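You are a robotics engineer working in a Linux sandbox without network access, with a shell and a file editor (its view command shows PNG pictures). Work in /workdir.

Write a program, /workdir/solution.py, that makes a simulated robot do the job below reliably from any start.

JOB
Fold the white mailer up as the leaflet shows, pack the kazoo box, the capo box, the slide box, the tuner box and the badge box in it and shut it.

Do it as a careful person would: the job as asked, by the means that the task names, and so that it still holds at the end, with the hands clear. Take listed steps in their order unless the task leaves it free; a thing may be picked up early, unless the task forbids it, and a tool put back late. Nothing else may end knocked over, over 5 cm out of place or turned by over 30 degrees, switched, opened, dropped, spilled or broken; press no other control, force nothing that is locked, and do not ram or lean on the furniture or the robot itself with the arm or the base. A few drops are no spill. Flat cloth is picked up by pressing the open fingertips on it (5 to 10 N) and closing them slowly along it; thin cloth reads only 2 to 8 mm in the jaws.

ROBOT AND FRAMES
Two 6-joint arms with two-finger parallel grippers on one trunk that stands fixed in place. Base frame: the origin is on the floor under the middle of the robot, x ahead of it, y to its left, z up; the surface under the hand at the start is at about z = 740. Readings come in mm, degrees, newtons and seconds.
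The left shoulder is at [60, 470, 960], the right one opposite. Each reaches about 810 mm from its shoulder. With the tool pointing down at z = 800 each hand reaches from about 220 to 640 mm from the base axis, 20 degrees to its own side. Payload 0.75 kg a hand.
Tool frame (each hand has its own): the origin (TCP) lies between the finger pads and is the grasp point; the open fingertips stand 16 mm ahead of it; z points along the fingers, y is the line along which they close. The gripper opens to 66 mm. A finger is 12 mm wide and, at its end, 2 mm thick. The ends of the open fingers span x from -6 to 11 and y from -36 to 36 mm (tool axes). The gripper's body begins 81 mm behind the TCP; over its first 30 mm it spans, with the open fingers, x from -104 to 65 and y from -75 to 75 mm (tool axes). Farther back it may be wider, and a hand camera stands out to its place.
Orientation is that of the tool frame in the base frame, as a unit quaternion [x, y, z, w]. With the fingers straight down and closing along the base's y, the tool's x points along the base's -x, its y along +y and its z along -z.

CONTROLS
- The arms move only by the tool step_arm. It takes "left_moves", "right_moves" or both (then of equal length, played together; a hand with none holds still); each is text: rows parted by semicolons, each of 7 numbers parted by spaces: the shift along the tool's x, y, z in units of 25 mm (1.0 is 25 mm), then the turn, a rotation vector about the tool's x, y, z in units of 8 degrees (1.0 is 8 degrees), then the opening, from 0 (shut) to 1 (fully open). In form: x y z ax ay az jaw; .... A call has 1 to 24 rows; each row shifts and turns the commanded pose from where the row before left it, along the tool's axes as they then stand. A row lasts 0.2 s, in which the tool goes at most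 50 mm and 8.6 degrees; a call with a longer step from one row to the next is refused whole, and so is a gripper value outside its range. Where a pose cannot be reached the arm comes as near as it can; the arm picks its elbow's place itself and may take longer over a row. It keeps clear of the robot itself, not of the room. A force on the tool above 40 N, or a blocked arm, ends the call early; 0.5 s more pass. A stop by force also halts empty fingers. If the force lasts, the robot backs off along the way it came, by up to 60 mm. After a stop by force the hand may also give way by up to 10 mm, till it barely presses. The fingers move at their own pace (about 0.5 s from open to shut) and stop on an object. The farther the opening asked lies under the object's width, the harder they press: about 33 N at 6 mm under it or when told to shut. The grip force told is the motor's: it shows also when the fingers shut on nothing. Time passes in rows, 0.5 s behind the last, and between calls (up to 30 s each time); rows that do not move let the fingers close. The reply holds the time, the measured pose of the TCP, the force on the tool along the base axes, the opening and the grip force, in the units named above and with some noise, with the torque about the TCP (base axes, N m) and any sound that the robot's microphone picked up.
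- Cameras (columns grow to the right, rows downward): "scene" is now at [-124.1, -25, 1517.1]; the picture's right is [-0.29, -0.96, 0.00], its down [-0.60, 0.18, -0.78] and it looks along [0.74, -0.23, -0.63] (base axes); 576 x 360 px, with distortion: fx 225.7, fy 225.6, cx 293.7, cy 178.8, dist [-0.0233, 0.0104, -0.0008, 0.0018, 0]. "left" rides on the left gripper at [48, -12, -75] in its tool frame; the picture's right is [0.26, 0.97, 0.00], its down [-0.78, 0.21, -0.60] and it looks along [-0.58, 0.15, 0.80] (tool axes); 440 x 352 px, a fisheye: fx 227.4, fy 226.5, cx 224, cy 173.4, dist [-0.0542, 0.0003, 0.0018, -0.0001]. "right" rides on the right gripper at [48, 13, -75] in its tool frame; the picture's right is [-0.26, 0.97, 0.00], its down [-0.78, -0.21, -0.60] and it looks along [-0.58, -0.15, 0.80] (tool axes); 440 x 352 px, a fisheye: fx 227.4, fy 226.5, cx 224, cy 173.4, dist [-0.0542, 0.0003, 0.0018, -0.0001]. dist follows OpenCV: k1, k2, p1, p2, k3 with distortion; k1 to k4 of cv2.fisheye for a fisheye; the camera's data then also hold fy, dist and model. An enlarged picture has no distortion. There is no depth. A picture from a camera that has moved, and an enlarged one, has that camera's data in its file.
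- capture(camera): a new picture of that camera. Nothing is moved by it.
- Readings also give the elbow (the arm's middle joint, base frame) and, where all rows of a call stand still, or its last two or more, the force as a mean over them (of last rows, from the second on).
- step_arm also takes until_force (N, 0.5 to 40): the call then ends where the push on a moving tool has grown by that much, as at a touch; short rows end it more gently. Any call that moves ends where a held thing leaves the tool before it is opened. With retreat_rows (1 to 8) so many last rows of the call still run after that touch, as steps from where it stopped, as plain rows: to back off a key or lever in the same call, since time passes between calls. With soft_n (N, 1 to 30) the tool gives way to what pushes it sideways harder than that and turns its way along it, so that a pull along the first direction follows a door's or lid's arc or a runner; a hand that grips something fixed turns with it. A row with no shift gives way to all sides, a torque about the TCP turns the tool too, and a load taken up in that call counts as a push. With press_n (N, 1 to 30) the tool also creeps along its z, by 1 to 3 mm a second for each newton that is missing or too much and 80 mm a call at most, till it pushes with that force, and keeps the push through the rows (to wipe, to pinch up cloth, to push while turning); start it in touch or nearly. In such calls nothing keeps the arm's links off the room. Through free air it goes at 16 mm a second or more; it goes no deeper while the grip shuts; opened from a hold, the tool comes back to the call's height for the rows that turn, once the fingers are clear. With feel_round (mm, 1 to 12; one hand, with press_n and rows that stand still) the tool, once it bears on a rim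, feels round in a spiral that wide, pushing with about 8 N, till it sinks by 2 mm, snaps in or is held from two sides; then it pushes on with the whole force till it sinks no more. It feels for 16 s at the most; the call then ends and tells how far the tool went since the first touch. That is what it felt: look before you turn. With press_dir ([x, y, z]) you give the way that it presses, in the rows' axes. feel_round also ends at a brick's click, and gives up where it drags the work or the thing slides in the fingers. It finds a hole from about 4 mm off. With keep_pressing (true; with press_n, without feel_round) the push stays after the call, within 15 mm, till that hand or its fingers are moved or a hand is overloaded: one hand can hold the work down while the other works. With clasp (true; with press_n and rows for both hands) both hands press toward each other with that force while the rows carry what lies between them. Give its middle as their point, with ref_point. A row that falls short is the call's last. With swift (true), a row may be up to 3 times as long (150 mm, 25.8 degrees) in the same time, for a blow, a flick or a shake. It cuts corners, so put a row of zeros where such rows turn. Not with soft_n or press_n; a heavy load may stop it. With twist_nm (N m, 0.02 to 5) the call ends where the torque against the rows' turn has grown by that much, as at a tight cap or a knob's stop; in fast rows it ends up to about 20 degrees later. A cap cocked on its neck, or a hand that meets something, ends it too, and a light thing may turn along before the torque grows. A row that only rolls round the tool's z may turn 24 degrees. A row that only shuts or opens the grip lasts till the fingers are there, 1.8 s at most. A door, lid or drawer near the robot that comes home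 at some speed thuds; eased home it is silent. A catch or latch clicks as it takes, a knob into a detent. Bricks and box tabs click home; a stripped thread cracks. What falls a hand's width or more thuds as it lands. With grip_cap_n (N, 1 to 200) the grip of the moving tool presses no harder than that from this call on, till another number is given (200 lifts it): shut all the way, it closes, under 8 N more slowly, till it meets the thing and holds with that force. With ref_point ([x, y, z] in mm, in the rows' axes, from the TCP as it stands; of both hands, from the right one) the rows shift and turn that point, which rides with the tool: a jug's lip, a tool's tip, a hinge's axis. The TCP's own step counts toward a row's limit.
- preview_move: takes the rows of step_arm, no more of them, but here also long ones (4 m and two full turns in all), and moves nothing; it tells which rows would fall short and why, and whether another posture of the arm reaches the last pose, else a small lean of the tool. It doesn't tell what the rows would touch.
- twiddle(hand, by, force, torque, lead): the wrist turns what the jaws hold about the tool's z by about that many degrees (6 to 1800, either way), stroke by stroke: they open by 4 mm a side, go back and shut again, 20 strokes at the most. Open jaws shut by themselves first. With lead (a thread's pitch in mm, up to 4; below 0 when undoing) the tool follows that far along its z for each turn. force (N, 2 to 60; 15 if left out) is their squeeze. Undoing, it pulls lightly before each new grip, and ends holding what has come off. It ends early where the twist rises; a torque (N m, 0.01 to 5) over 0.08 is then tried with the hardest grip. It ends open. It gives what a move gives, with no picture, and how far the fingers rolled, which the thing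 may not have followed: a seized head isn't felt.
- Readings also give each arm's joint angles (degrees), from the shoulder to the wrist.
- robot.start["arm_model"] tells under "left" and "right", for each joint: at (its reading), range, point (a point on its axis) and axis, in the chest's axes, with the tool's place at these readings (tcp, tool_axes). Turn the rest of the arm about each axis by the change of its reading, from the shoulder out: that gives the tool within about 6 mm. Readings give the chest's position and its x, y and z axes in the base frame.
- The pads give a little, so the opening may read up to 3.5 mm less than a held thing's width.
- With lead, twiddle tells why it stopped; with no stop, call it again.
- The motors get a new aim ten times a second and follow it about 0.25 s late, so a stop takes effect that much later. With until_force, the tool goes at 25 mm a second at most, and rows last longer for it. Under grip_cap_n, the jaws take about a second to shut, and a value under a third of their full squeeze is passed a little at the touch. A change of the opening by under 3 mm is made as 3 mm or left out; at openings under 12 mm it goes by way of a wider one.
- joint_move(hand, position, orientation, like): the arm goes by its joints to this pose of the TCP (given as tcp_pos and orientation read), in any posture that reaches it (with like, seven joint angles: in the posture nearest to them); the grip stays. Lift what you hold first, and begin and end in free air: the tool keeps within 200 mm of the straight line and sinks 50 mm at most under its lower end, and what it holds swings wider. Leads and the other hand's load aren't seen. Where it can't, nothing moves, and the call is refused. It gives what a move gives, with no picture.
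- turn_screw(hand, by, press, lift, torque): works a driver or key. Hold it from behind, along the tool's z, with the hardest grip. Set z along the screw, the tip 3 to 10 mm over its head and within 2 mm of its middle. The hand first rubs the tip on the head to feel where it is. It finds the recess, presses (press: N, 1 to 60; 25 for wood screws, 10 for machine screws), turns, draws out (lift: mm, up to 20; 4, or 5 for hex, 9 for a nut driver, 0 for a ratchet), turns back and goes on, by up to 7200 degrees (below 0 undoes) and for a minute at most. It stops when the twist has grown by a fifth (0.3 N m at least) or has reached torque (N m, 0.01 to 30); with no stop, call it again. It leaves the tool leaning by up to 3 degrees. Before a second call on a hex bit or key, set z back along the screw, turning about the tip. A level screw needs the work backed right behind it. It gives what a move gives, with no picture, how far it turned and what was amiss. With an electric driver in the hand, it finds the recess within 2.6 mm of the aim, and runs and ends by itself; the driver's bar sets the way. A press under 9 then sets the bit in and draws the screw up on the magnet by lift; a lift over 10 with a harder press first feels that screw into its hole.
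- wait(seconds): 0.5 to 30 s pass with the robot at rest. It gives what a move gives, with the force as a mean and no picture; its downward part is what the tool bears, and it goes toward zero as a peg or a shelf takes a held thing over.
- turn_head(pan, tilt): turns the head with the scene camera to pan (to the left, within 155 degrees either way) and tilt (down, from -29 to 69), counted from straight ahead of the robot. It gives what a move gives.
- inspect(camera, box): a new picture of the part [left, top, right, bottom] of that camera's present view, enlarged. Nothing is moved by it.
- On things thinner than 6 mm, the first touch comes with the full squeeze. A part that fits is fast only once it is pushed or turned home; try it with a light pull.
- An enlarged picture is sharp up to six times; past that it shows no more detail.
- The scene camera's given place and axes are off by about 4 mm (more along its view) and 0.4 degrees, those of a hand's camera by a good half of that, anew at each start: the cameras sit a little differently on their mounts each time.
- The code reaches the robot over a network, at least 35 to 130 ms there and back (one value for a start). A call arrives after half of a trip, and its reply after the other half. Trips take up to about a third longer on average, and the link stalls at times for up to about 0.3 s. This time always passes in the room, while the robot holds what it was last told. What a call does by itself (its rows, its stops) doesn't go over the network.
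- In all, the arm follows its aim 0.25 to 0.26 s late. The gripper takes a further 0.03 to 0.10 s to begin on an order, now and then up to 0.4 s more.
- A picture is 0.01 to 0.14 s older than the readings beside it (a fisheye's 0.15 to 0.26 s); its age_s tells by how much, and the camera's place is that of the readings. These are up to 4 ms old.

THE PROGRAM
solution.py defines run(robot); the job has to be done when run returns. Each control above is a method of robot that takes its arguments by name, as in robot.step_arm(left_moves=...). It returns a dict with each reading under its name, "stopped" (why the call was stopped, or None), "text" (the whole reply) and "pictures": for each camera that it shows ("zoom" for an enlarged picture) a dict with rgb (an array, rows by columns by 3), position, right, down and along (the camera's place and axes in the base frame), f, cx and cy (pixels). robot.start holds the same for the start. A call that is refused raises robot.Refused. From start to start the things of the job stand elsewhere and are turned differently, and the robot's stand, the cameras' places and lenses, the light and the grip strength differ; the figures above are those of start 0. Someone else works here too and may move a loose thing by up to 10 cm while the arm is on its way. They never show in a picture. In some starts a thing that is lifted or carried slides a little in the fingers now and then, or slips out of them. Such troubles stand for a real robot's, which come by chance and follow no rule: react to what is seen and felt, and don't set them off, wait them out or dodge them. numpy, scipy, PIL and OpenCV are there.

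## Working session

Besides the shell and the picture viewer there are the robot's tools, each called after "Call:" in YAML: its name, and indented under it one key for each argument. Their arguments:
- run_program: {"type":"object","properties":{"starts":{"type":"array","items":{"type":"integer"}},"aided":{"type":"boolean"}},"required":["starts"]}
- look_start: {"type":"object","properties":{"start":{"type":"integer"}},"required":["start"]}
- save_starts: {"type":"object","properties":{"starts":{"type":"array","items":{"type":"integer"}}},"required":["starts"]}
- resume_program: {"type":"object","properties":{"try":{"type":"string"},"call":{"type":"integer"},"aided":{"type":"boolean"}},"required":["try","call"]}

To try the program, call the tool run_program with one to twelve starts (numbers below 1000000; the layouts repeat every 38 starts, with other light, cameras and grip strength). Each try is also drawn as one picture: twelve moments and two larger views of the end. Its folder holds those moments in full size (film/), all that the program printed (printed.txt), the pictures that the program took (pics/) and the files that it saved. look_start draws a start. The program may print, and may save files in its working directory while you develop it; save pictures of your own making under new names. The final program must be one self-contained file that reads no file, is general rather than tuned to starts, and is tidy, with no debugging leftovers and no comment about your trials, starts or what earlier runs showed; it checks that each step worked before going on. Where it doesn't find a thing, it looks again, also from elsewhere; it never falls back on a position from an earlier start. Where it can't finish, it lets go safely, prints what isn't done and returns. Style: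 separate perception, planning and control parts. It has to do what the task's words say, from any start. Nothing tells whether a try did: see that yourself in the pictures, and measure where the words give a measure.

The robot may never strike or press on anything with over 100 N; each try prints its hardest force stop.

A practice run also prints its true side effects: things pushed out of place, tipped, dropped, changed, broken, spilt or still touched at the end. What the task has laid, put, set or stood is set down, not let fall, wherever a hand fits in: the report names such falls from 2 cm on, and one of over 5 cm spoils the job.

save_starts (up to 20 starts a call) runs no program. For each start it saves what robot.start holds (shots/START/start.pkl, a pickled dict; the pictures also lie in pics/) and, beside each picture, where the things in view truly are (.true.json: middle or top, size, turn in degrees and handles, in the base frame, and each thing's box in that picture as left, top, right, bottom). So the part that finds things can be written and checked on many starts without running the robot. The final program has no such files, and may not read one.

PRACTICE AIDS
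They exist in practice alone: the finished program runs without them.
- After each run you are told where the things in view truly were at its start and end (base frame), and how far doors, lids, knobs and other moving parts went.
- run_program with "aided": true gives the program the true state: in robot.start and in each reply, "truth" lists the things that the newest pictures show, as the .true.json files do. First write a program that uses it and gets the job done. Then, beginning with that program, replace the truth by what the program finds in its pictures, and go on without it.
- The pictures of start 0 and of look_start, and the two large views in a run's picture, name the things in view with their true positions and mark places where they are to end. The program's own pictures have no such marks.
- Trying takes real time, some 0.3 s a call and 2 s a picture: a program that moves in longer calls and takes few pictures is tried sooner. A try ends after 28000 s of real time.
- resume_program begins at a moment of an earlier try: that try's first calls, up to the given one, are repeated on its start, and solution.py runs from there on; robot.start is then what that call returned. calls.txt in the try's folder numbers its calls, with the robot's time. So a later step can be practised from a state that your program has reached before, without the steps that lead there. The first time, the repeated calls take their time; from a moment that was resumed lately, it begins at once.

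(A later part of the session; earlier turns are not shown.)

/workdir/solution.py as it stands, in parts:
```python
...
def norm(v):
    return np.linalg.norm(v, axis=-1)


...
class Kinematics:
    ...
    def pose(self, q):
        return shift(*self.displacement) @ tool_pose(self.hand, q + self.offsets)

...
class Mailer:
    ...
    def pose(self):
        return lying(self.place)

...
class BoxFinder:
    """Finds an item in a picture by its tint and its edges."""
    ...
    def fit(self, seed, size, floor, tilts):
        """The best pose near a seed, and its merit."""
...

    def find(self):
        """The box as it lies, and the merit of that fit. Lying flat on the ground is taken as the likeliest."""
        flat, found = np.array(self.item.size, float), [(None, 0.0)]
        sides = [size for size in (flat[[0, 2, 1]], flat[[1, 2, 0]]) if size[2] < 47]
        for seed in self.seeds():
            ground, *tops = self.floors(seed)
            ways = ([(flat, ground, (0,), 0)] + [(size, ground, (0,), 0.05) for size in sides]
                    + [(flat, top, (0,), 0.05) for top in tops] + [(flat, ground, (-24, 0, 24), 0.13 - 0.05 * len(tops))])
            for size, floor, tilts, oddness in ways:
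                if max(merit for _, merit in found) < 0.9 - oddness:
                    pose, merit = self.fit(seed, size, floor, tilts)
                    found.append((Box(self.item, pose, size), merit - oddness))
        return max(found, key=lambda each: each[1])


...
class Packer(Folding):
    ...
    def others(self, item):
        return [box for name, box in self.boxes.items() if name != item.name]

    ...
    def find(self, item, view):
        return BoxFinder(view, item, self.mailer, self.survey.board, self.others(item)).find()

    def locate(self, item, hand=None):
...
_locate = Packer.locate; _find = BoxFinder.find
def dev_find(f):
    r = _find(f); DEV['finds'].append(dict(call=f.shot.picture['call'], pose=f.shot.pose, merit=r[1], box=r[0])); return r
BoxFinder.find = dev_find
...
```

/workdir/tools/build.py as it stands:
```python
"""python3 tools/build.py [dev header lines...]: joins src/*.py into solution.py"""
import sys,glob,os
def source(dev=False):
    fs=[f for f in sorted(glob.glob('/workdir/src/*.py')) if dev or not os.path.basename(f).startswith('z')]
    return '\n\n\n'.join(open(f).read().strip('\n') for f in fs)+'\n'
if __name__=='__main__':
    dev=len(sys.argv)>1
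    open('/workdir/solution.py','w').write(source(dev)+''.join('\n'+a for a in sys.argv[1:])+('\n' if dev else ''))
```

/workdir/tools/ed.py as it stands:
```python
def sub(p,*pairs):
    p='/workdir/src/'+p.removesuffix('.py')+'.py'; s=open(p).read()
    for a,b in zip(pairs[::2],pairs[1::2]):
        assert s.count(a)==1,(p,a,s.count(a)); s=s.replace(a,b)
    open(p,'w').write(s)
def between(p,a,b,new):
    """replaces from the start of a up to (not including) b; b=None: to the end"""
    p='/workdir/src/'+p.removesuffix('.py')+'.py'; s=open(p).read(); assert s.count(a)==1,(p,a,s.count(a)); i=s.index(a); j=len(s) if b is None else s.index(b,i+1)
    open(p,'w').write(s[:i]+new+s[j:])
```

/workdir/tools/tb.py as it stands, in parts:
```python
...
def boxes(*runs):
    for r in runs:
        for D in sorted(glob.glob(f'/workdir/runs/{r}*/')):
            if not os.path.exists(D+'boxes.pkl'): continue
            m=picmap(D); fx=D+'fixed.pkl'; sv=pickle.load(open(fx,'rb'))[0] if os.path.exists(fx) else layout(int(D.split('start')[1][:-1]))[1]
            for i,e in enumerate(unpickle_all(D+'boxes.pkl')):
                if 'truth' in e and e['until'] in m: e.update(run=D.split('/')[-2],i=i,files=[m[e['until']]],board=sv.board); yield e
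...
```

```bash
cd /workdir/tools; export OMP_NUM_THREADS=1 PYTHONPATH=$PYTHONPATH:.; python3 - <<'E'
from ed import *
sub('d3_boxes','''    def find(self):
        """The box as it lies, and the merit of that fit. Lying flat on the ground is taken as the likeliest."""
''','''    def find(self, known):
        """The box as it lies, and the merit of that fit. Flat on the ground and near its known place is likeliest."""
''','''            for size, floor, tilts, oddness in ways:
''','''            for size, floor, tilts, oddness in ways:
                oddness += 0.15 * bool(known and norm(seed - known.pose[:3, 3]) > 150)
''')
sub('g3_packing','''        return BoxFinder(view, item, self.mailer, self.survey.board, self.others(item)).find()
''','''        return BoxFinder(view, item, self.mailer, self.survey.board, self.others(item)).find(self.boxes.get(item.name))
''')
sub('z_dev','''def dev_find(f):
    r = _find(f);''','''def dev_find(f, known):
    r = _find(f, known);''')
E
grep -n "BoxFinder\|\.find(" ../src/*.py | grep -v "^../src/z"; python3 build.py pass; python3 -c "import ast;ast.parse(open('/workdir/solution.py').read())"
```

```text
../src/d3_boxes.py:34:class BoxFinder:
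../src/g3_packing.py:37:        return BoxFinder(view, item, self.mailer, self.survey.board, self.others(item)).find(self.boxes.get(item.name))
../src/g3_packing.py:43:            box, merit = self.find(item, view)
../src/g3_packing.py:107:        seen, merit = self.find(box.item, self.hand_view(hand))
```

Call:
run_program:
  starts: [69,70,71,72,73,74,75]

```text
start 69: the program ran to its end; ended at 1710 s after 1037 calls; force stops 0; side effects: none; picture: runs/108_start69/film.png
truly, at the start (base frame, mm): white mailer middle [405.0, -344.0, 741.0], turned 154.0 degrees; kazoo box middle [415.0, -50.0, 760.0], turned -174.0 degrees; white mailer inside top [405.0, -345.0, 743.0], turned 154.0 degrees; capo box middle [412.0, 23.0, 759.0], turned 179.0 degrees; slide box middle [408.0, 96.0, 761.0], turned -172.0 degrees; tuner box middle [449.0, 175.0, 760.0], turned 180.0 degrees; badge box middle [361.0, 171.0, 758.0], turned -173.0 degrees; order board middle [410.0, 68.0, 744.0], turned -177.0 degrees; white mailer right front ear middle [337.0, -180.0, 741.0], turned to -0.0 degrees (shut 90.0, open 0.0); white mailer right side middle [286.0, -285.0, 741.0], turned to 0.0 degrees (shut 90.0, open 0.0); white mailer front wall middle [457.0, -237.0, 741.0], turned to -0.0 degrees (shut 90.0, open 0.0); white mailer wall top middle [470.0, -210.0, 741.0], turned to -0.0 degrees (shut 90.0, open 0.0); white mailer inner wall middle [483.0, -184.0, 741.0], turned to -0.0 degrees (shut 90.0, open 0.0); white mailer right back ear middle [234.0, -391.0, 741.0], turned to 0.0 degrees (shut 90.0, open 0.0); white mailer back wall middle [353.0, -450.0, 741.0], turned to -0.0 degrees (shut 90.0, open 0.0); white mailer left front ear middle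 [576.0, -296.0, 741.0], turned to -0.0 degrees (shut 90.0, open 0.0)
truly, at the end (base frame, mm): white mailer middle [403.0, -199.0, 741.0], turned -176.0 degrees; badge box middle [406.0, -161.0, 752.0], turned 3.0 degrees; white mailer back wall middle [409.0, -292.0, 768.0], turned to 87.5 degrees (shut 90.0, open 0.0); white mailer right lid wing middle [303.0, -209.0, 776.0], turned to 93.4 degrees (shut 90.0, open 0.0); white mailer lid middle [404.0, -207.0, 797.0], turned to 90.9 degrees (shut 90.0, open 0.0); white mailer right side middle [297.0, -206.0, 768.0], turned to 89.5 degrees (shut 90.0, open 0.0)
truly, parts that move: white mailer right front ear turns from 90 (shut) to 0 (open) degrees: -0 at the start, -24.8 to 130.6 on the way, 89.6 at the end; white mailer right side turns from 90 (shut) to 0 (open) degrees: 0 at the start, 0 to 147.7 on the way, 89.5 at the end; white mailer front wall turns from 90 (shut) to 0 (open) degrees: -0 at the start, -0 to 90.7 on the way, 89.5 at the end; white mailer wall top turns from 90 (shut) to 0 (open) degrees: -0 at the start, -0.1 to 98.1 on the way, 80.7 at the end; white mailer inner wall turns from 90 (shut) to 0 (open) degrees: -0 at the start, -0.1 to 109.4 on the way, 98.4 at the end; white mailer right back ear turns from 90 (shut) to 0 (open) degrees: 0 at the start, -24.9 to 128.4 on the way, 89.4 at the end; white mailer back wall turns from 90 (shut) to 0 (open) degrees: -0 at the start, -0.5 to 90.5 on the way, 87.5 at the end; white mailer left front ear turns from 90 (shut) to 0 (open) degrees: -0 at the start, -28.7 to 135.9 on the way, 89.6 at the end
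Setback: the badge box has been moved.
The mailer is folded, packed and shut.

start 70: the program ran to its end; ended at 1840 s after 1027 calls; force stops 0; side effects: none; picture: runs/108_start70/film.png
truly, at the start (base frame, mm): white mailer middle [520.0, -248.0, 741.0], turned 175.0 degrees; kazoo box middle [542.0, 63.0, 760.0], turned -172.0 degrees; white mailer inside top [520.0, -249.0, 743.0], turned 175.0 degrees; capo box middle [536.0, 136.0, 759.0], turned -179.0 degrees; slide box middle [530.0, 208.0, 761.0], turned -170.0 degrees; tuner box middle [568.0, 289.0, 760.0], turned -178.0 degrees; badge box middle [480.0, 281.0, 758.0], turned -171.0 degrees; white mailer right front ear middle [399.0, -118.0, 741.0], turned to -0.0 degrees (shut 90.0, open 0.0); white mailer right side middle [387.0, -235.0, 741.0], turned to 0.0 degrees (shut 90.0, open 0.0); white mailer front wall middle [531.0, -130.0, 741.0], turned to -0.0 degrees (shut 90.0, open 0.0); white mailer wall top middle [534.0, -100.0, 741.0], turned to -0.0 degrees (shut 90.0, open 0.0); white mailer inner wall middle [537.0, -71.0, 741.0], turned to -0.0 degrees (shut 90.0, open 0.0); white mailer right back ear middle [376.0, -352.0, 741.0], turned to 0.0 degrees (shut 90.0, open 0.0); white mailer back wall middle [509.0, -365.0, 741.0], turned to -0.0 degrees (shut 90.0, open 0.0); order board middle [532.0, 180.0, 744.0], turned -175.0 degrees; white mailer left front ear middle [663.0, -143.0, 741.0], turned to -0.0 degrees (shut 90.0, open 0.0)
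truly, at the end (base frame, mm): white mailer middle [473.0, -185.0, 741.0], turned -177.0 degrees; badge box middle [473.0, -147.0, 752.0], turned 2.0 degrees; white mailer back wall middle [477.0, -276.0, 768.0], turned to 90.3 degrees (shut 90.0, open 0.0)
truly, parts that move: white mailer right front ear turns from 90 (shut) to 0 (open) degrees: -0 at the start, -21.9 to 130.7 on the way, 89.6 at the end; white mailer right side turns from 90 (shut) to 0 (open) degrees: 0 at the start, 0 to 146.8 on the way, 89.4 at the end; white mailer front wall turns from 90 (shut) to 0 (open) degrees: -0 at the start, -0 to 90.7 on the way, 89.5 at the end; white mailer wall top turns from 90 (shut) to 0 (open) degrees: -0 at the start, -0.1 to 97.4 on the way, 80.4 at the end; white mailer inner wall turns from 90 (shut) to 0 (open) degrees: -0 at the start, -0.1 to 109.3 on the way, 98.7 at the end; white mailer right back ear turns from 90 (shut) to 0 (open) degrees: 0 at the start, -22 to 126.7 on the way, 89.9 at the end; white mailer back wall turns from 90 (shut) to 0 (open) degrees: -0 at the start, -0.7 to 90.5 on the way, 90.3 at the end; white mailer left front ear turns from 90 (shut) to 0 (open) degrees: -0 at the start, -25 to 128.8 on the way, 89.6 at the end
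The mailer is folded, packed and shut.

start 71: the program ran to its end; ended at 2200 s after 1234 calls; force stops 2, the hardest at 40 N; side effects: none; picture: runs/108_start71/film.png
truly, at the start (base frame, mm): white mailer middle [460.0, -188.0, 741.0], turned 167.0 degrees; kazoo box middle [374.0, 260.0, 760.0], turned 93.0 degrees; white mailer inside top [459.0, -189.0, 743.0], turned 167.0 degrees; capo box middle [447.0, 260.0, 759.0], turned 86.0 degrees; slide box middle [520.0, 260.0, 761.0], turned 95.0 degrees; tuner box middle [596.0, 215.0, 760.0], turned 87.0 degrees; badge box middle [597.0, 303.0, 758.0], turned 94.0 degrees; order board middle [492.0, 260.0, 744.0], turned 90.0 degrees; white mailer right front ear middle [357.0, -43.0, 741.0], turned to -0.0 degrees (shut 90.0, open 0.0); white mailer right side middle [330.0, -157.0, 741.0], turned to 0.0 degrees (shut 90.0, open 0.0); white mailer front wall middle [487.0, -72.0, 741.0], turned to -0.0 degrees (shut 90.0, open 0.0); white mailer wall top middle [494.0, -43.0, 741.0], turned to -0.0 degrees (shut 90.0, open 0.0); white mailer right back ear middle [303.0, -271.0, 741.0], turned to 0.0 degrees (shut 90.0, open 0.0); white mailer inner wall middle [500.0, -15.0, 741.0], turned to -0.0 degrees (shut 90.0, open 0.0); white mailer back wall middle [432.0, -303.0, 741.0], turned to -0.0 degrees (shut 90.0, open 0.0)
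truly, at the end (base frame, mm): white mailer middle [477.0, -138.0, 741.0], turned -170.0 degrees; badge box middle [472.0, -105.0, 752.0], turned -80.0 degrees
truly, parts that move: white mailer right front ear turns from 90 (shut) to 0 (open) degrees: -0 at the start, -27.9 to 135 on the way, 89.6 at the end; white mailer right side turns from 90 (shut) to 0 (open) degrees: 0 at the start, 0 to 148.9 on the way, 89.5 at the end; white mailer front wall turns from 90 (shut) to 0 (open) degrees: -0 at the start, -0 to 91.2 on the way, 89.5 at the end; white mailer wall top turns from 90 (shut) to 0 (open) degrees: -0 at the start, -0.1 to 96.6 on the way, 80.5 at the end; white mailer right back ear turns from 90 (shut) to 0 (open) degrees: 0 at the start, -27.9 to 166.6 on the way, 89.5 at the end; white mailer inner wall turns from 90 (shut) to 0 (open) degrees: -0 at the start, -0 to 109.7 on the way, 98.7 at the end; white mailer back wall turns from 90 (shut) to 0 (open) degrees: -0 at the start, -2.8 to 90.5 on the way, 87.6 at the end; white mailer right lid wing turns from 90 (shut) to 0 (open) degrees: 0 at the start, -0.1 to 169.7 on the way, 96.4 at the end
STOP call 193 stopped in row 1 (right hand): the force on the tool passed its limit at 40 N (the readings are from after the
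Setback: the front wall stands at 56 degrees only.
Setback: the front wall stands at 38 degrees only.
STOP call 594 stopped in row 8 (right hand): the force on the tool passed its limit at 40 N (the readings are from after the
Setback: stopped in row 8 (right hand): the force on the tool passed its limit at 40 N (the reading.
The mailer is folded, packed and shut.

start 72: the program ran to its end; ended at 1976 s after 1148 calls; force stops 2, the hardest at 43 N; side effects: none; picture: runs/108_start72/film.png
truly, at the start (base frame, mm): white mailer middle [464.0, -205.0, 741.0], turned -161.0 degrees; kazoo box middle [573.0, 97.0, 760.0], turned -167.0 degrees; white mailer inside top [465.0, -206.0, 743.0], turned -161.0 degrees; capo box middle [561.0, 169.0, 759.0], turned -174.0 degrees; slide box middle [548.0, 240.0, 761.0], turned -165.0 degrees; tuner box middle [578.0, 324.0, 760.0], turned -173.0 degrees; badge box middle [492.0, 309.0, 758.0], turned -166.0 degrees; white mailer right front ear middle [300.0, -136.0, 741.0], turned to -0.0 degrees (shut 90.0, open 0.0); white mailer wall top middle [416.0, -65.0, 741.0], turned to -0.0 degrees (shut 90.0, open 0.0); white mailer front wall middle [426.0, -93.0, 741.0], turned to -0.0 degrees (shut 90.0, open 0.0); white mailer inner wall middle [407.0, -37.0, 741.0], turned to -0.0 degrees (shut 90.0, open 0.0); order board middle [553.0, 213.0, 744.0], turned -170.0 degrees; white mailer right side middle [338.0, -248.0, 741.0], turned to 0.0 degrees (shut 90.0, open 0.0); white mailer left front ear middle [552.0, -51.0, 741.0], turned to -0.0 degrees (shut 90.0, open 0.0); white mailer left side middle [590.0, -162.0, 741.0], turned to 0.0 degrees (shut 90.0, open 0.0); white mailer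 right back ear middle [376.0, -359.0, 741.0], turned to 0.0 degrees (shut 90.0, open 0.0)
truly, at the end (base frame, mm): white mailer middle [425.0, -181.0, 741.0], turned -171.0 degrees; badge box middle [424.0, -147.0, 752.0], turned 10.0 degrees; white mailer back wall middle [440.0, -273.0, 768.0], turned to 87.5 degrees (shut 90.0, open 0.0); white mailer right lid wing middle [324.0, -201.0, 775.0], turned to 88.3 degrees (shut 90.0, open 0.0); white mailer right side middle [319.0, -198.0, 768.0], turned to 89.5 degrees (shut 90.0, open 0.0)
truly, parts that move: white mailer right front ear turns from 90 (shut) to 0 (open) degrees: -0 at the start, -24.3 to 131.5 on the way, 89.6 at the end; white mailer wall top turns from 90 (shut) to 0 (open) degrees: -0 at the start, -0.1 to 97.5 on the way, 80.7 at the end; white mailer front wall turns from 90 (shut) to 0 (open) degrees: -0 at the start, -0 to 91.3 on the way, 89.5 at the end; white mailer inner wall turns from 90 (shut) to 0 (open) degrees: -0 at the start, -0 to 109.3 on the way, 98.4 at the end; white mailer right side turns from 90 (shut) to 0 (open) degrees: 0 at the start, 0 to 147.8 on the way, 89.5 at the end; white mailer left front ear turns from 90 (shut) to 0 (open) degrees: -0 at the start, -11 to 119.3 on the way, 89.6 at the end; white mailer left side turns from 90 (shut) to 0 (open) degrees: 0 at the start, 0 to 141.2 on the way, 89.5 at the end; white mailer right back ear turns from 90 (shut) to 0 (open) degrees: 0 at the start, -24.5 to 129.3 on the way, 89.4 at the end
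STOP call 130 stopped in row 3 (right hand): the force on the tool passed its limit at 40 N (the readings are from after the
Setback: stopped in row 3 (right hand): the force on the tool passed its limit at 40 N (the reading.
STOP call 174 stopped in row 1 (right hand): the force on the tool passed its limit at 43 N (the readings are from after the
Setback: stopped in row 1 (right hand): the force on the tool passed its limit at 43 N (the reading.
Setback: the far wall stands at 82 degrees only.
Setback: the far wall stands at 83 degrees only.
Setback: the slide box is not held.
The mailer is folded, packed and shut.

start 73: the program ran to its end; ended at 2028 s after 1198 calls; force stops 1, the hardest at 40 N; side effects: none; picture: runs/108_start73/film.png
truly, at the start (base frame, mm): white mailer middle [469.0, -269.0, 741.0], turned 173.0 degrees; kazoo box middle [449.0, 287.0, 760.0], turned -1.0 degrees; white mailer inside top [469.0, -270.0, 743.0], turned 173.0 degrees; capo box middle [444.0, 214.0, 759.0], turned -8.0 degrees; slide box middle [439.0, 141.0, 761.0], turned 1.0 degrees; tuner box middle [390.0, 68.0, 760.0], turned -7.0 degrees; badge box middle [478.0, 61.0, 758.0], turned 0.0 degrees; order board middle [441.0, 169.0, 744.0], turned -4.0 degrees; white mailer right front ear middle [351.0, -137.0, 741.0], turned to -0.0 degrees (shut 90.0, open 0.0); white mailer right side middle [337.0, -253.0, 741.0], turned to 0.0 degrees (shut 90.0, open 0.0); white mailer front wall middle [483.0, -151.0, 741.0], turned to -0.0 degrees (shut 90.0, open 0.0); white mailer wall top middle [487.0, -122.0, 741.0], turned to -0.0 degrees (shut 90.0, open 0.0); white mailer inner wall middle [490.0, -92.0, 741.0], turned to -0.0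 degrees (shut 90.0, open 0.0); white mailer right back ear middle [324.0, -370.0, 741.0], turned to 0.0 degrees (shut 90.0, open 0.0); white mailer back wall middle [456.0, -386.0, 741.0], turned to -0.0 degrees (shut 90.0, open 0.0); white mailer left front ear middle [615.0, -167.0, 741.0], turned to -0.0 degrees (shut 90.0, open 0.0)
truly, at the end (base frame, mm): white mailer middle [409.0, -146.0, 741.0], turned -177.0 degrees; white mailer inside top [409.0, -148.0, 743.0], turned -177.0 degrees; badge box middle [410.0, -106.0, 752.0], turned -177.0 degrees; white mailer back wall middle [413.0, -239.0, 768.0], turned to 87.5 degrees (shut 90.0, open 0.0)
truly, parts that move: white mailer right front ear turns from 90 (shut) to 0 (open) degrees: -0 at the start, -23 to 129.9 on the way, 89.6 at the end; white mailer right side turns from 90 (shut) to 0 (open) degrees: 0 at the start, 0 to 144.8 on the way, 89.5 at the end; white mailer front wall turns from 90 (shut) to 0 (open) degrees: -0 at the start, -0 to 90.6 on the way, 89.5 at the end; white mailer wall top turns from 90 (shut) to 0 (open) degrees: -0 at the start, -0.1 to 97.2 on the way, 80.9 at the end; white mailer inner wall turns from 90 (shut) to 0 (open) degrees: -0 at the start, -0.1 to 109.4 on the way, 98.2 at the end; white mailer right back ear turns from 90 (shut) to 0 (open) degrees: 0 at the start, -23.3 to 128.4 on the way, 89.4 at the end; white mailer back wall turns from 90 (shut) to 0 (open) degrees: -0 at the start, -0.7 to 90.5 on the way, 87.5 at the end; white mailer left front ear turns from 90 (shut) to 0 (open) degrees: -0 at the start, -20.2 to 122.4 on the way, 89.6 at the end
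STOP call 188 stopped in row 11 (right hand): the force on the tool passed its limit at 40 N (the readings are from after th
Setback: the far wing stands at -0 degrees only.
Setback: the tuner box does not stay where it was seen.
Setback: the tuner box is not held.
Setback: the badge box has been moved.
The mailer is folded, packed and shut.

start 74: the program ran to its end; ended at 1817 s after 1043 calls; force stops 2, the hardest at 40 N; side effects: none; picture: runs/108_start74/film.png
truly, at the start (base frame, mm): white mailer middle [374.0, -339.0, 741.0], turned -179.0 degrees; kazoo box middle [490.0, 62.0, 760.0], turned -112.0 degrees; white mailer inside top [374.0, -341.0, 743.0], turned -179.0 degrees; capo box middle [424.0, 94.0, 759.0], turned -119.0 degrees; slide box middle [358.0, 125.0, 761.0], turned -110.0 degrees; tuner box middle [307.0, 198.0, 760.0], turned -118.0 degrees; badge box middle [269.0, 118.0, 758.0], turned -111.0 degrees; white mailer left side middle [508.0, -337.0, 741.0], turned to 0.0 degrees (shut 90.0, open 0.0); white mailer left front ear middle [505.0, -219.0, 741.0], turned to -0.0 degrees (shut 90.0, open 0.0); white mailer front wall middle [372.0, -221.0, 741.0], turned to -0.0 degrees (shut 90.0, open 0.0); white mailer wall top middle [372.0, -191.0, 741.0], turned to -0.0 degrees (shut 90.0, open 0.0); order board middle [383.0, 113.0, 744.0], turned -115.0 degrees; white mailer inner wall middle [371.0, -162.0, 741.0], turned to -0.0 degrees (shut 90.0, open 0.0); white mailer left back ear middle [510.0, -455.0, 741.0], turned to 0.0 degrees (shut 90.0, open 0.0); white mailer back wall middle [377.0, -458.0, 741.0], turned to -0.0 degrees (shut 90.0, open 0.0); mailer leaflet middle [704.0, -226.0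, 873.0], turned -88.0 degrees
truly, at the end (base frame, mm): white mailer middle [435.0, -196.0, 741.0], turned -175.0 degrees; badge box middle [437.0, -158.0, 752.0], turned 95.0 degrees; white mailer back wall middle [444.0, -288.0, 768.0], turned to 87.4 degrees (shut 90.0, open 0.0); white mailer right lid wing middle [335.0, -208.0, 778.0], turned to 92.7 degrees (shut 90.0, open 0.0); white mailer right side middle [329.0, -206.0, 768.0], turned to 89.4 degrees (shut 90.0, open 0.0); white mailer lid middle [436.0, -203.0, 799.0], turned to 89.8 degrees (shut 90.0, open 0.0)
truly, parts that move: white mailer left side turns from 90 (shut) to 0 (open) degrees: 0 at the start, 0 to 147 on the way, 89.3 at the end; white mailer left front ear turns from 90 (shut) to 0 (open) degrees: -0 at the start, -25.7 to 131.2 on the way, 89.6 at the end; white mailer front wall turns from 90 (shut) to 0 (open) degrees: -0 at the start, -0 to 90.7 on the way, 89.5 at the end; white mailer wall top turns from 90 (shut) to 0 (open) degrees: -0 at the start, -0.1 to 97 on the way, 80.6 at the end; white mailer inner wall turns from 90 (shut) to 0 (open) degrees: -0 at the start, -0.1 to 111.5 on the way, 98.5 at the end; white mailer left back ear turns from 90 (shut) to 0 (open) degrees: 0 at the start, -25.9 to 128.9 on the way, 89.4 at the end; white mailer back wall turns from 90 (shut) to 0 (open) degrees: -0 at the start, -0.7 to 90.5 on the way, 87.4 at the end; white mailer right side turns from 90 (shut) to 0 (open) degrees: 0 at the start, 0 to 150.1 on the way, 89.4 at the end
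STOP call 160 stopped in row 2 (right hand): the force on the tool passed its limit at 40 N (the readings are from after the
STOP call 345 stopped in row 11 (right hand): the force on the tool passed its limit at 40 N (the readings are from after th
Setback: the slide box does not stay where it was seen.
The mailer is folded, packed and shut.

start 75: the program ran to its end; ended at 1714 s after 998 calls; force stops 0; side effects: none; picture: runs/108_start75/film.png
truly, at the start (base frame, mm): white mailer middle [381.0, -214.0, 741.0], turned -171.0 degrees; kazoo box middle [301.0, 91.0, 760.0], turned 109.0 degrees; white mailer inside top [381.0, -216.0, 743.0], turned -171.0 degrees; capo box middle [372.0, 111.0, 759.0], turned 102.0 degrees; slide box middle [442.0, 131.0, 761.0], turned 111.0 degrees; tuner box middle [528.0, 111.0, 760.0], turned 103.0 degrees; badge box middle [503.0, 195.0, 758.0], turned 110.0 degrees; white mailer front wall middle [362.0, -97.0, 741.0], turned to -0.0 degrees (shut 90.0, open 0.0); white mailer wall top middle [357.0, -68.0, 741.0], turned to -0.0 degrees (shut 90.0, open 0.0); order board middle [415.0, 124.0, 744.0], turned 106.0 degrees; white mailer left side middle [512.0, -192.0, 741.0], turned to 0.0 degrees (shut 90.0, open 0.0); white mailer right side middle [250.0, -236.0, 741.0], turned to 0.0 degrees (shut 90.0, open 0.0); white mailer inner wall middle [352.0, -39.0, 741.0], turned to -0.0 degrees (shut 90.0, open 0.0); white mailer back wall middle [401.0, -331.0, 741.0], turned to -0.0 degrees (shut 90.0, open 0.0); white mailer left front ear middle [493.0, -76.0, 741.0], turned to -0.0 degrees (shut 90.0, open 0.0); white mailer right front ear middle [230.0, -120.0, 741.0], turned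 to -0.0 degrees (shut 90.0, open 0.0)
truly, at the end (base frame, mm): white mailer middle [445.0, -179.0, 741.0], turned -177.0 degrees; badge box middle [446.0, -140.0, 752.0], turned -177.0 degrees; white mailer back wall middle [450.0, -272.0, 768.0], turned to 87.5 degrees (shut 90.0, open 0.0)
truly, parts that move: white mailer front wall turns from 90 (shut) to 0 (open) degrees: -0 at the start, -0 to 90.6 on the way, 89.5 at the end; white mailer wall top turns from 90 (shut) to 0 (open) degrees: -0 at the start, -0.1 to 97.5 on the way, 80.7 at the end; white mailer left side turns from 90 (shut) to 0 (open) degrees: 0 at the start, 0 to 148.6 on the way, 89.5 at the end; white mailer right side turns from 90 (shut) to 0 (open) degrees: 0 at the start, 0 to 148.3 on the way, 89.5 at the end; white mailer inner wall turns from 90 (shut) to 0 (open) degrees: -0 at the start, -0 to 109.5 on the way, 98.4 at the end; white mailer back wall turns from 90 (shut) to 0 (open) degrees: -0 at the start, -1 to 90.5 on the way, 87.5 at the end; white mailer left front ear turns from 90 (shut) to 0 (open) degrees: -0 at the start, -29.8 to 135.9 on the way, 89.6 at the end; white mailer right front ear turns from 90 (shut) to 0 (open) degrees: -0 at the start, -25.7 to 131.3 on the way, 89.6 at the end
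The mailer is folded, packed and shut.
```

```bash
cd /workdir/tools; export OMP_NUM_THREADS=1 PYTHONPATH=$PYTHONPATH:.; cat fin.py; python3 fin.py 108_start69 108_start70 108_start71 108_start72 108_start73 108_start74 108_start75
```

```text
from S import *
ims=[]
for run in sys.argv[1:]:
    D=f'/workdir/runs/{run}/'; L=unpickle_all(D+'looks.pkl'); M=picmap(D); im=cv2.imread(M[L[-1]['calls'][0]]); im=cv2.resize(im,(640,400)); cv2.putText(im,run,(5,20),0,.6,(255,255,0),2); ims.append(im)
while len(ims)%2: ims.append(ims[0]*0)
cv2.imwrite('/workdir/view/a.png',np.vstack([np.hstack(ims[i:i+2]) for i in range(0,len(ims),2)]))
```

View /workdir/view/a.png

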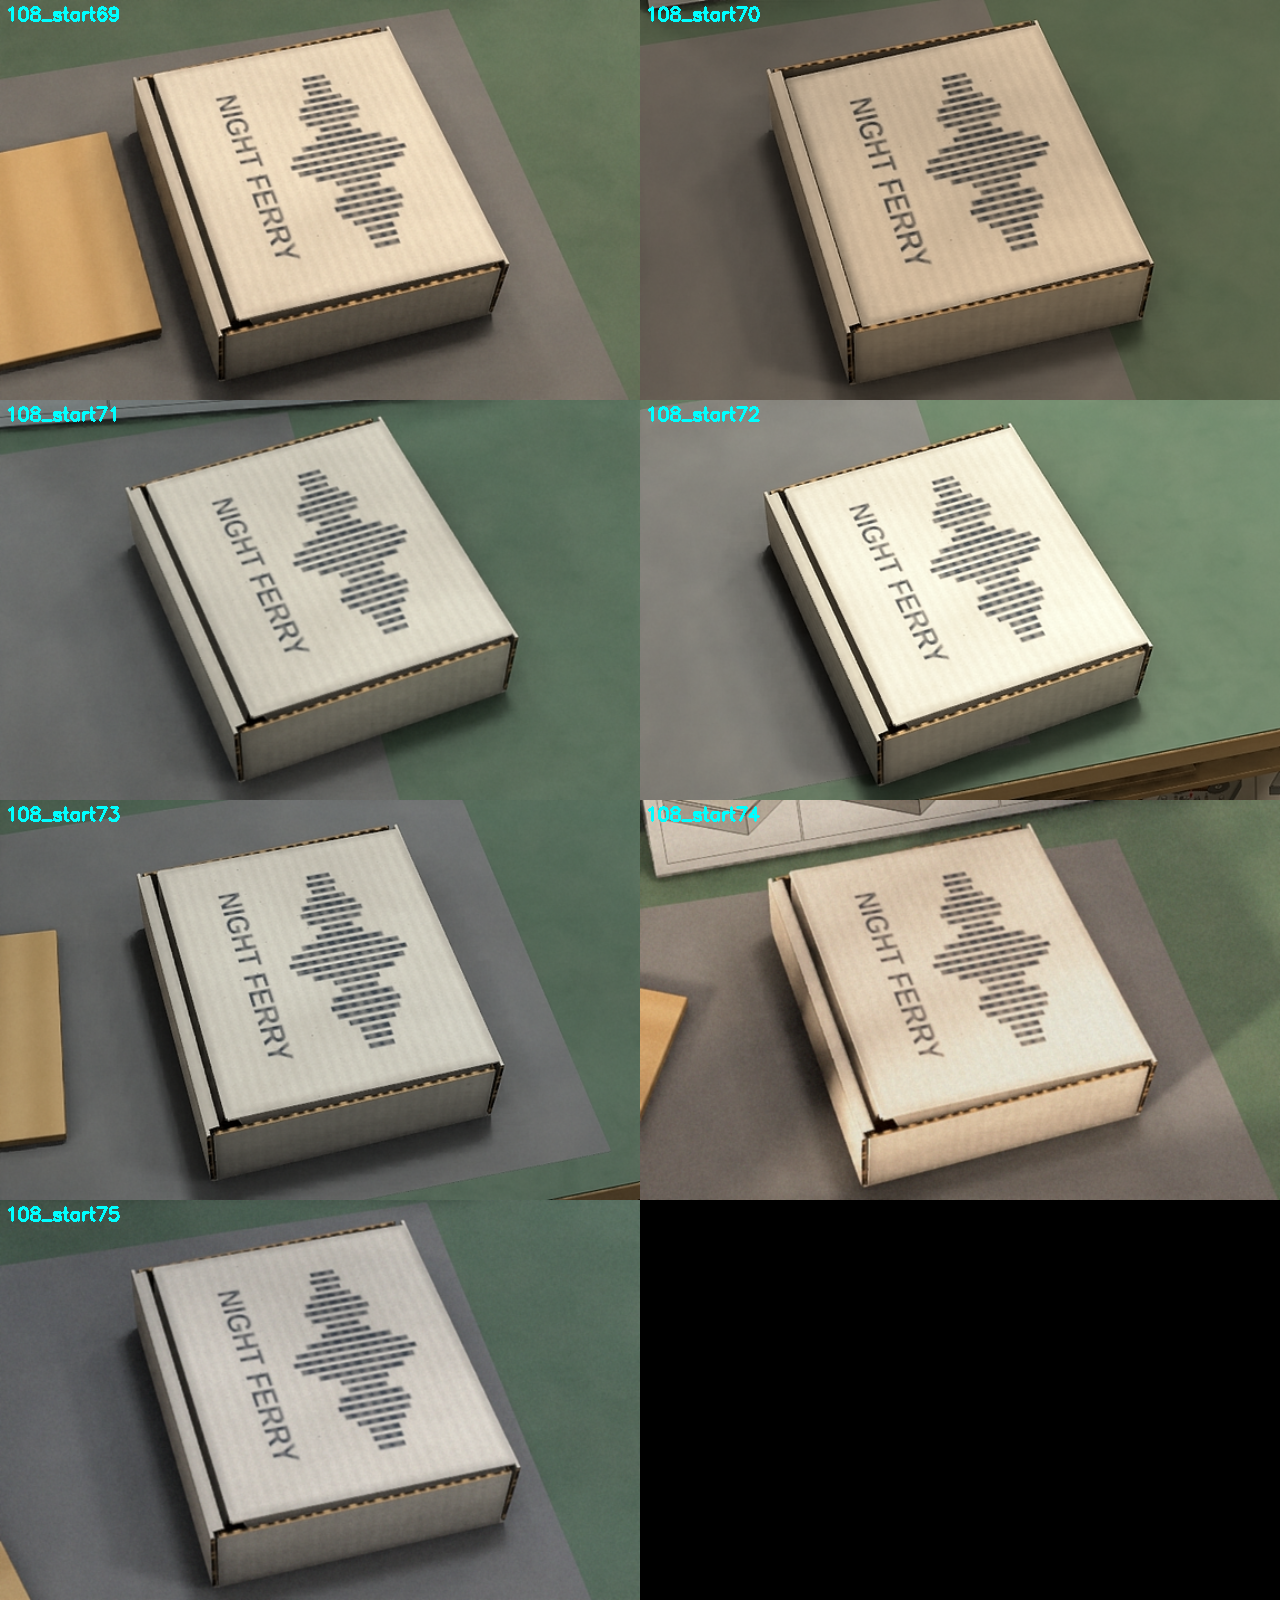

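View /workdir/runs/108_start74/film.png

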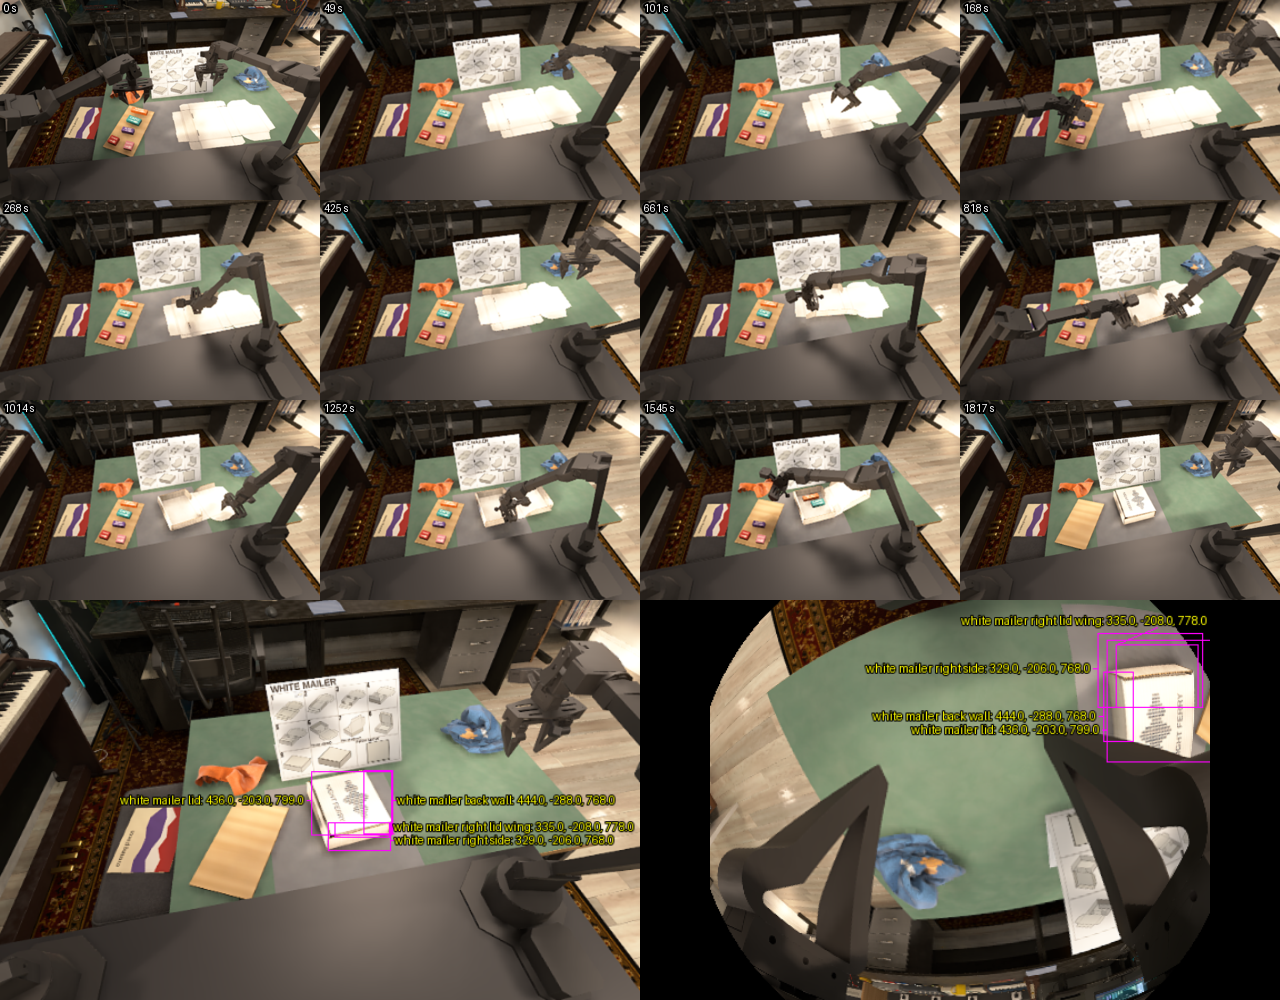

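```bash
cd /workdir; cat src/g4_run.py; grep -n "def " src/g2_folding.py src/e2_strokes.py; ls view dev | head -60
```

```text
# ======================================================================================================
# The job: what comes next, and what to do when it goes wrong
# ======================================================================================================

class Job(Packer):
    """Works through the agenda, always going by what the pictures show to be done."""
    MOST_SETBACKS, MOST_ROUNDS = 7, 160

    def __init__(self, robot):
        super().__init__(robot)
        self.planner, self.setbacks, self.moves = None, 0, 0

    def is_done(self, step):
        bend, rolled = self.mailer.bend, self.mailer.bend('front wall') > 80
        if step in ('front wall', 'latch'):
            return self.rig.clicks >= TABS or rolled and (step == 'front wall' or self.latch_presses >= 3)
        if step == 'packing':
            return len(self.packed) == len(ITEMS)
        if step == 'lid':
            return bend('lid') >= LID_SHUT and bend('flap') >= FLAP_TUCKED
        if step == 'back wall':
            return bend(step) >= BACK_WALL_CREASED or bend('lid') > LID_CREASED
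        if step in LID_PARTS and bend('back wall') > 10 or step not in LID_PARTS and rolled:
            return True
        return bend(step) >= self.wanted[step] - 9 * (step in self.finished)

    def open_steps(self):
        steps = [step for step in AGENDA if not self.is_done(step)]
        self.finished = set(AGENDA) - set(steps)
        return steps

    def take_step(self, steps):
        """Does the next step, or brings the mailer to a place where it can be done."""
        choices = [step for step in steps if STAGE.get(step, step) == STAGE.get(steps[0], steps[0])]
        self.room = self.planner.room(steps[0])
        step, move = self.planner.choose(choices, self.mailer, self.moves)
        self.moves = self.moves + 1 if move else 0
        if move:
            return self.move_mailer(move)
        attempt = step, self.mailer.place
        try:
            self.do(step)
        except Setback:
            self.planner.failures.append(attempt)
            raise
        self.setbacks = 0

    def do(self, step):
        if step in CREASES:
            self.fold(step)
        elif step.endswith('ear'):
            self.fold_ear(step)
        else:
            {'front wall': self.roll_front_wall, 'latch': self.latch, 'back wall': self.raise_back_wall,
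             'packing': self.pack_next, 'lid': self.close_lid}[step]()

    def recover(self):
        """Lets go and looks at everything anew."""
        self.let_go()
        self.expect(slack=15, vague=True)
        self.look_well()

    def carry_out(self):
        self.prepare()
        self.planner, troubled = StationPlanner(self.kinematics(), self.survey), False
        for _ in range(self.MOST_ROUNDS):
            try:
                if troubled:
                    self.recover()
                steps, troubled = self.open_steps(), False
                if not steps:
                    return
                self.take_step(steps)
            except Setback as setback:
                print(f'Setback: {setback}.')
                self.setbacks, troubled = self.setbacks + 1, True
                if self.setbacks > self.MOST_SETBACKS:
                    raise GiveUp('one attempt after the other has failed') from setback
        raise GiveUp('too many attempts')


def run(robot):
    job = Job(robot)
    try:
        job.carry_out()
        print('The mailer is folded, packed and shut.')
    except (GiveUp, Setback) as reason:
        print(f'Stopping: {reason}. Not done: {", ".join(step for step in AGENDA if step not in job.finished)}.')
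    job.let_go()
src/g2_folding.py:8:    def __init__(self, robot):
src/g2_folding.py:13:    def bound(self, stroke):
src/g2_folding.py:16:    def confirm(self, name, at_least):
src/g2_folding.py:22:    def move_mailer(self, move):
src/g2_folding.py:28:    def drag(self, stroke):
src/g2_folding.py:40:    def take_wall(self, stroke, opening):
src/g2_folding.py:47:    def carry(self, stroke):
src/g2_folding.py:57:    def fold(self, name):
src/g2_folding.py:84:    def land(self, stroke, force):
src/g2_folding.py:102:    def level(self, stroke):
src/g2_folding.py:115:    def fold_ear(self, name):
src/g2_folding.py:134:    def roll_front_wall(self):
src/g2_folding.py:168:    def tuck_in(self, stroke, way_out):
src/g2_folding.py:200:    def enter_tabs(self, stroke):
src/g2_folding.py:209:    def latch(self):
src/g2_folding.py:227:    def raise_back_wall(self):
src/g2_folding.py:253:    def flatten_ear(self, side):
src/g2_folding.py:263:    def lift_lid(self):
src/g2_folding.py:279:    def close_lid(self):
src/g2_folding.py:292:    def swing_lid(self, push, tuck):
src/g2_folding.py:317:    def tuck_flap(self, push, tuck):
src/g2_folding.py:329:    def press_lid(self, tuck):
src/g2_folding.py:343:    def reopen_lid(self, tuck):
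src/e2_strokes.py:9:def leaning(angle, toward):
src/e2_strokes.py:19:    def keys(self):
src/e2_strokes.py:23:    def merits(self, arms, room, poses):
src/e2_strokes.py:33:    def bind(self, arms, room, pose):
src/e2_strokes.py:49:    def __init__(self, crease, angle):
src/e2_strokes.py:61:    def edge(self, angle, face=-1):
src/e2_strokes.py:66:    def lifting_path(self, last_lean):
src/e2_strokes.py:74:    def pushing_path(self, last_angle):
src/e2_strokes.py:77:        def from_finger(point, lean):
src/e2_strokes.py:80:        def gap(angle, lean):
src/e2_strokes.py:98:    def pad(self, opening):
src/e2_strokes.py:103:    def at(self, lean=0.0, opening=FULL_OPENING, z=1.0, back=0.0):
src/e2_strokes.py:108:    def inward(self):
src/e2_strokes.py:111:    def on_outer_finger(self, lean):
src/e2_strokes.py:114:    def start_at(self, lean):
src/e2_strokes.py:118:    def clear_path(self):
src/e2_strokes.py:126:    def way_back(self, path, pose, opening):
src/e2_strokes.py:137:    def gradual(steps):
src/e2_strokes.py:141:    def merits(self, arms, room, poses):
src/e2_strokes.py:146:    def keys(self):
src/e2_strokes.py:156:    def __init__(self, side, end, angles):
src/e2_strokes.py:163:    def at(self, angle, depth=DEPTH):
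src/e2_strokes.py:168:    def keys(self):
src/e2_strokes.py:177:    def __init__(self, side, y, angle, stations, last_angle=None):
src/e2_strokes.py:181:    def at(self, angle=None, depth=DEPTH, moved=np.eye(4)):
src/e2_strokes.py:187:    def keeps_off(self, card):
src/e2_strokes.py:196:    def keys(self):
src/e2_strokes.py:205:    def __init__(self, stations):
src/e2_strokes.py:208:    def at(self, moved, z):
src/e2_strokes.py:213:    def keys(self):
src/e2_strokes.py:228:    def __init__(self, wall, curl, slide):
src/e2_strokes.py:248:    def on_card(wall, curl, distance):
src/e2_strokes.py:253:    def arc(first, last):
src/e2_strokes.py:259:    def over(self, angle):
src/e2_strokes.py:263:    def inward(self):
src/e2_strokes.py:266:    def fine_steps(self, steps):
src/e2_strokes.py:270:    def moved(self, tipped, slid):
src/e2_strokes.py:274:    def at(self, u, z, _, slid):
src/e2_strokes.py:278:    def keys(self):
src/e2_strokes.py:293:    def __init__(self, roll):
src/e2_strokes.py:296:    def merits(self, arms, room, poses):
src/e2_strokes.py:305:    def at(self, u, z, lean, opening):
src/e2_strokes.py:309:    def rebase(self, pose):
src/e2_strokes.py:312:    def astride(self, u, z):
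src/e2_strokes.py:315:    def path(self, steps):
src/e2_strokes.py:320:    def wedged(self, lean):
src/e2_strokes.py:324:    def keys(self):
src/e2_strokes.py:332:    def at(self, z):
src/e2_strokes.py:336:    def keys(self):
src/e2_strokes.py:344:    def at(self, depth, back=0):
src/e2_strokes.py:347:    def keys(self):
src/e2_strokes.py:356:    def __init__(self, side, angle):
src/e2_strokes.py:359:    def at(self, angle, up=0):
src/e2_strokes.py:363:    def keys(self):
src/e2_strokes.py:372:    def __init__(self, angles):
src/e2_strokes.py:375:    def at(self, angle, depth=18):
src/e2_strokes.py:382:    def keys(self):
src/e2_strokes.py:395:    def at(self, wall, lid, distance, lean, off=0, opening=0):
src/e2_strokes.py:400:    def astride(self, lid):
src/e2_strokes.py:407:    def felt_at(self, pose):
src/e2_strokes.py:412:    def plan(self, wall, lid):
src/e2_strokes.py:424:    def keys(self):
src/e2_strokes.py:437:    def point(self, y, z):
src/e2_strokes.py:440:    def at(self, lid, flap, distance, off=0):
src/e2_strokes.py:444:    def felt_at(self, pose):
src/e2_strokes.py:448:    def keys(self):
src/e2_strokes.py:456:    def keys(self):
dev:
__pycache__
arm0.py
base.py
fit0.py
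model.py
ops.py
rig.py

view:
a.png
all0.png
all20.png
b.png
cal22.pkl
cal24.pkl
caldata.pkl
fr.pkl
rect_raw.png
```

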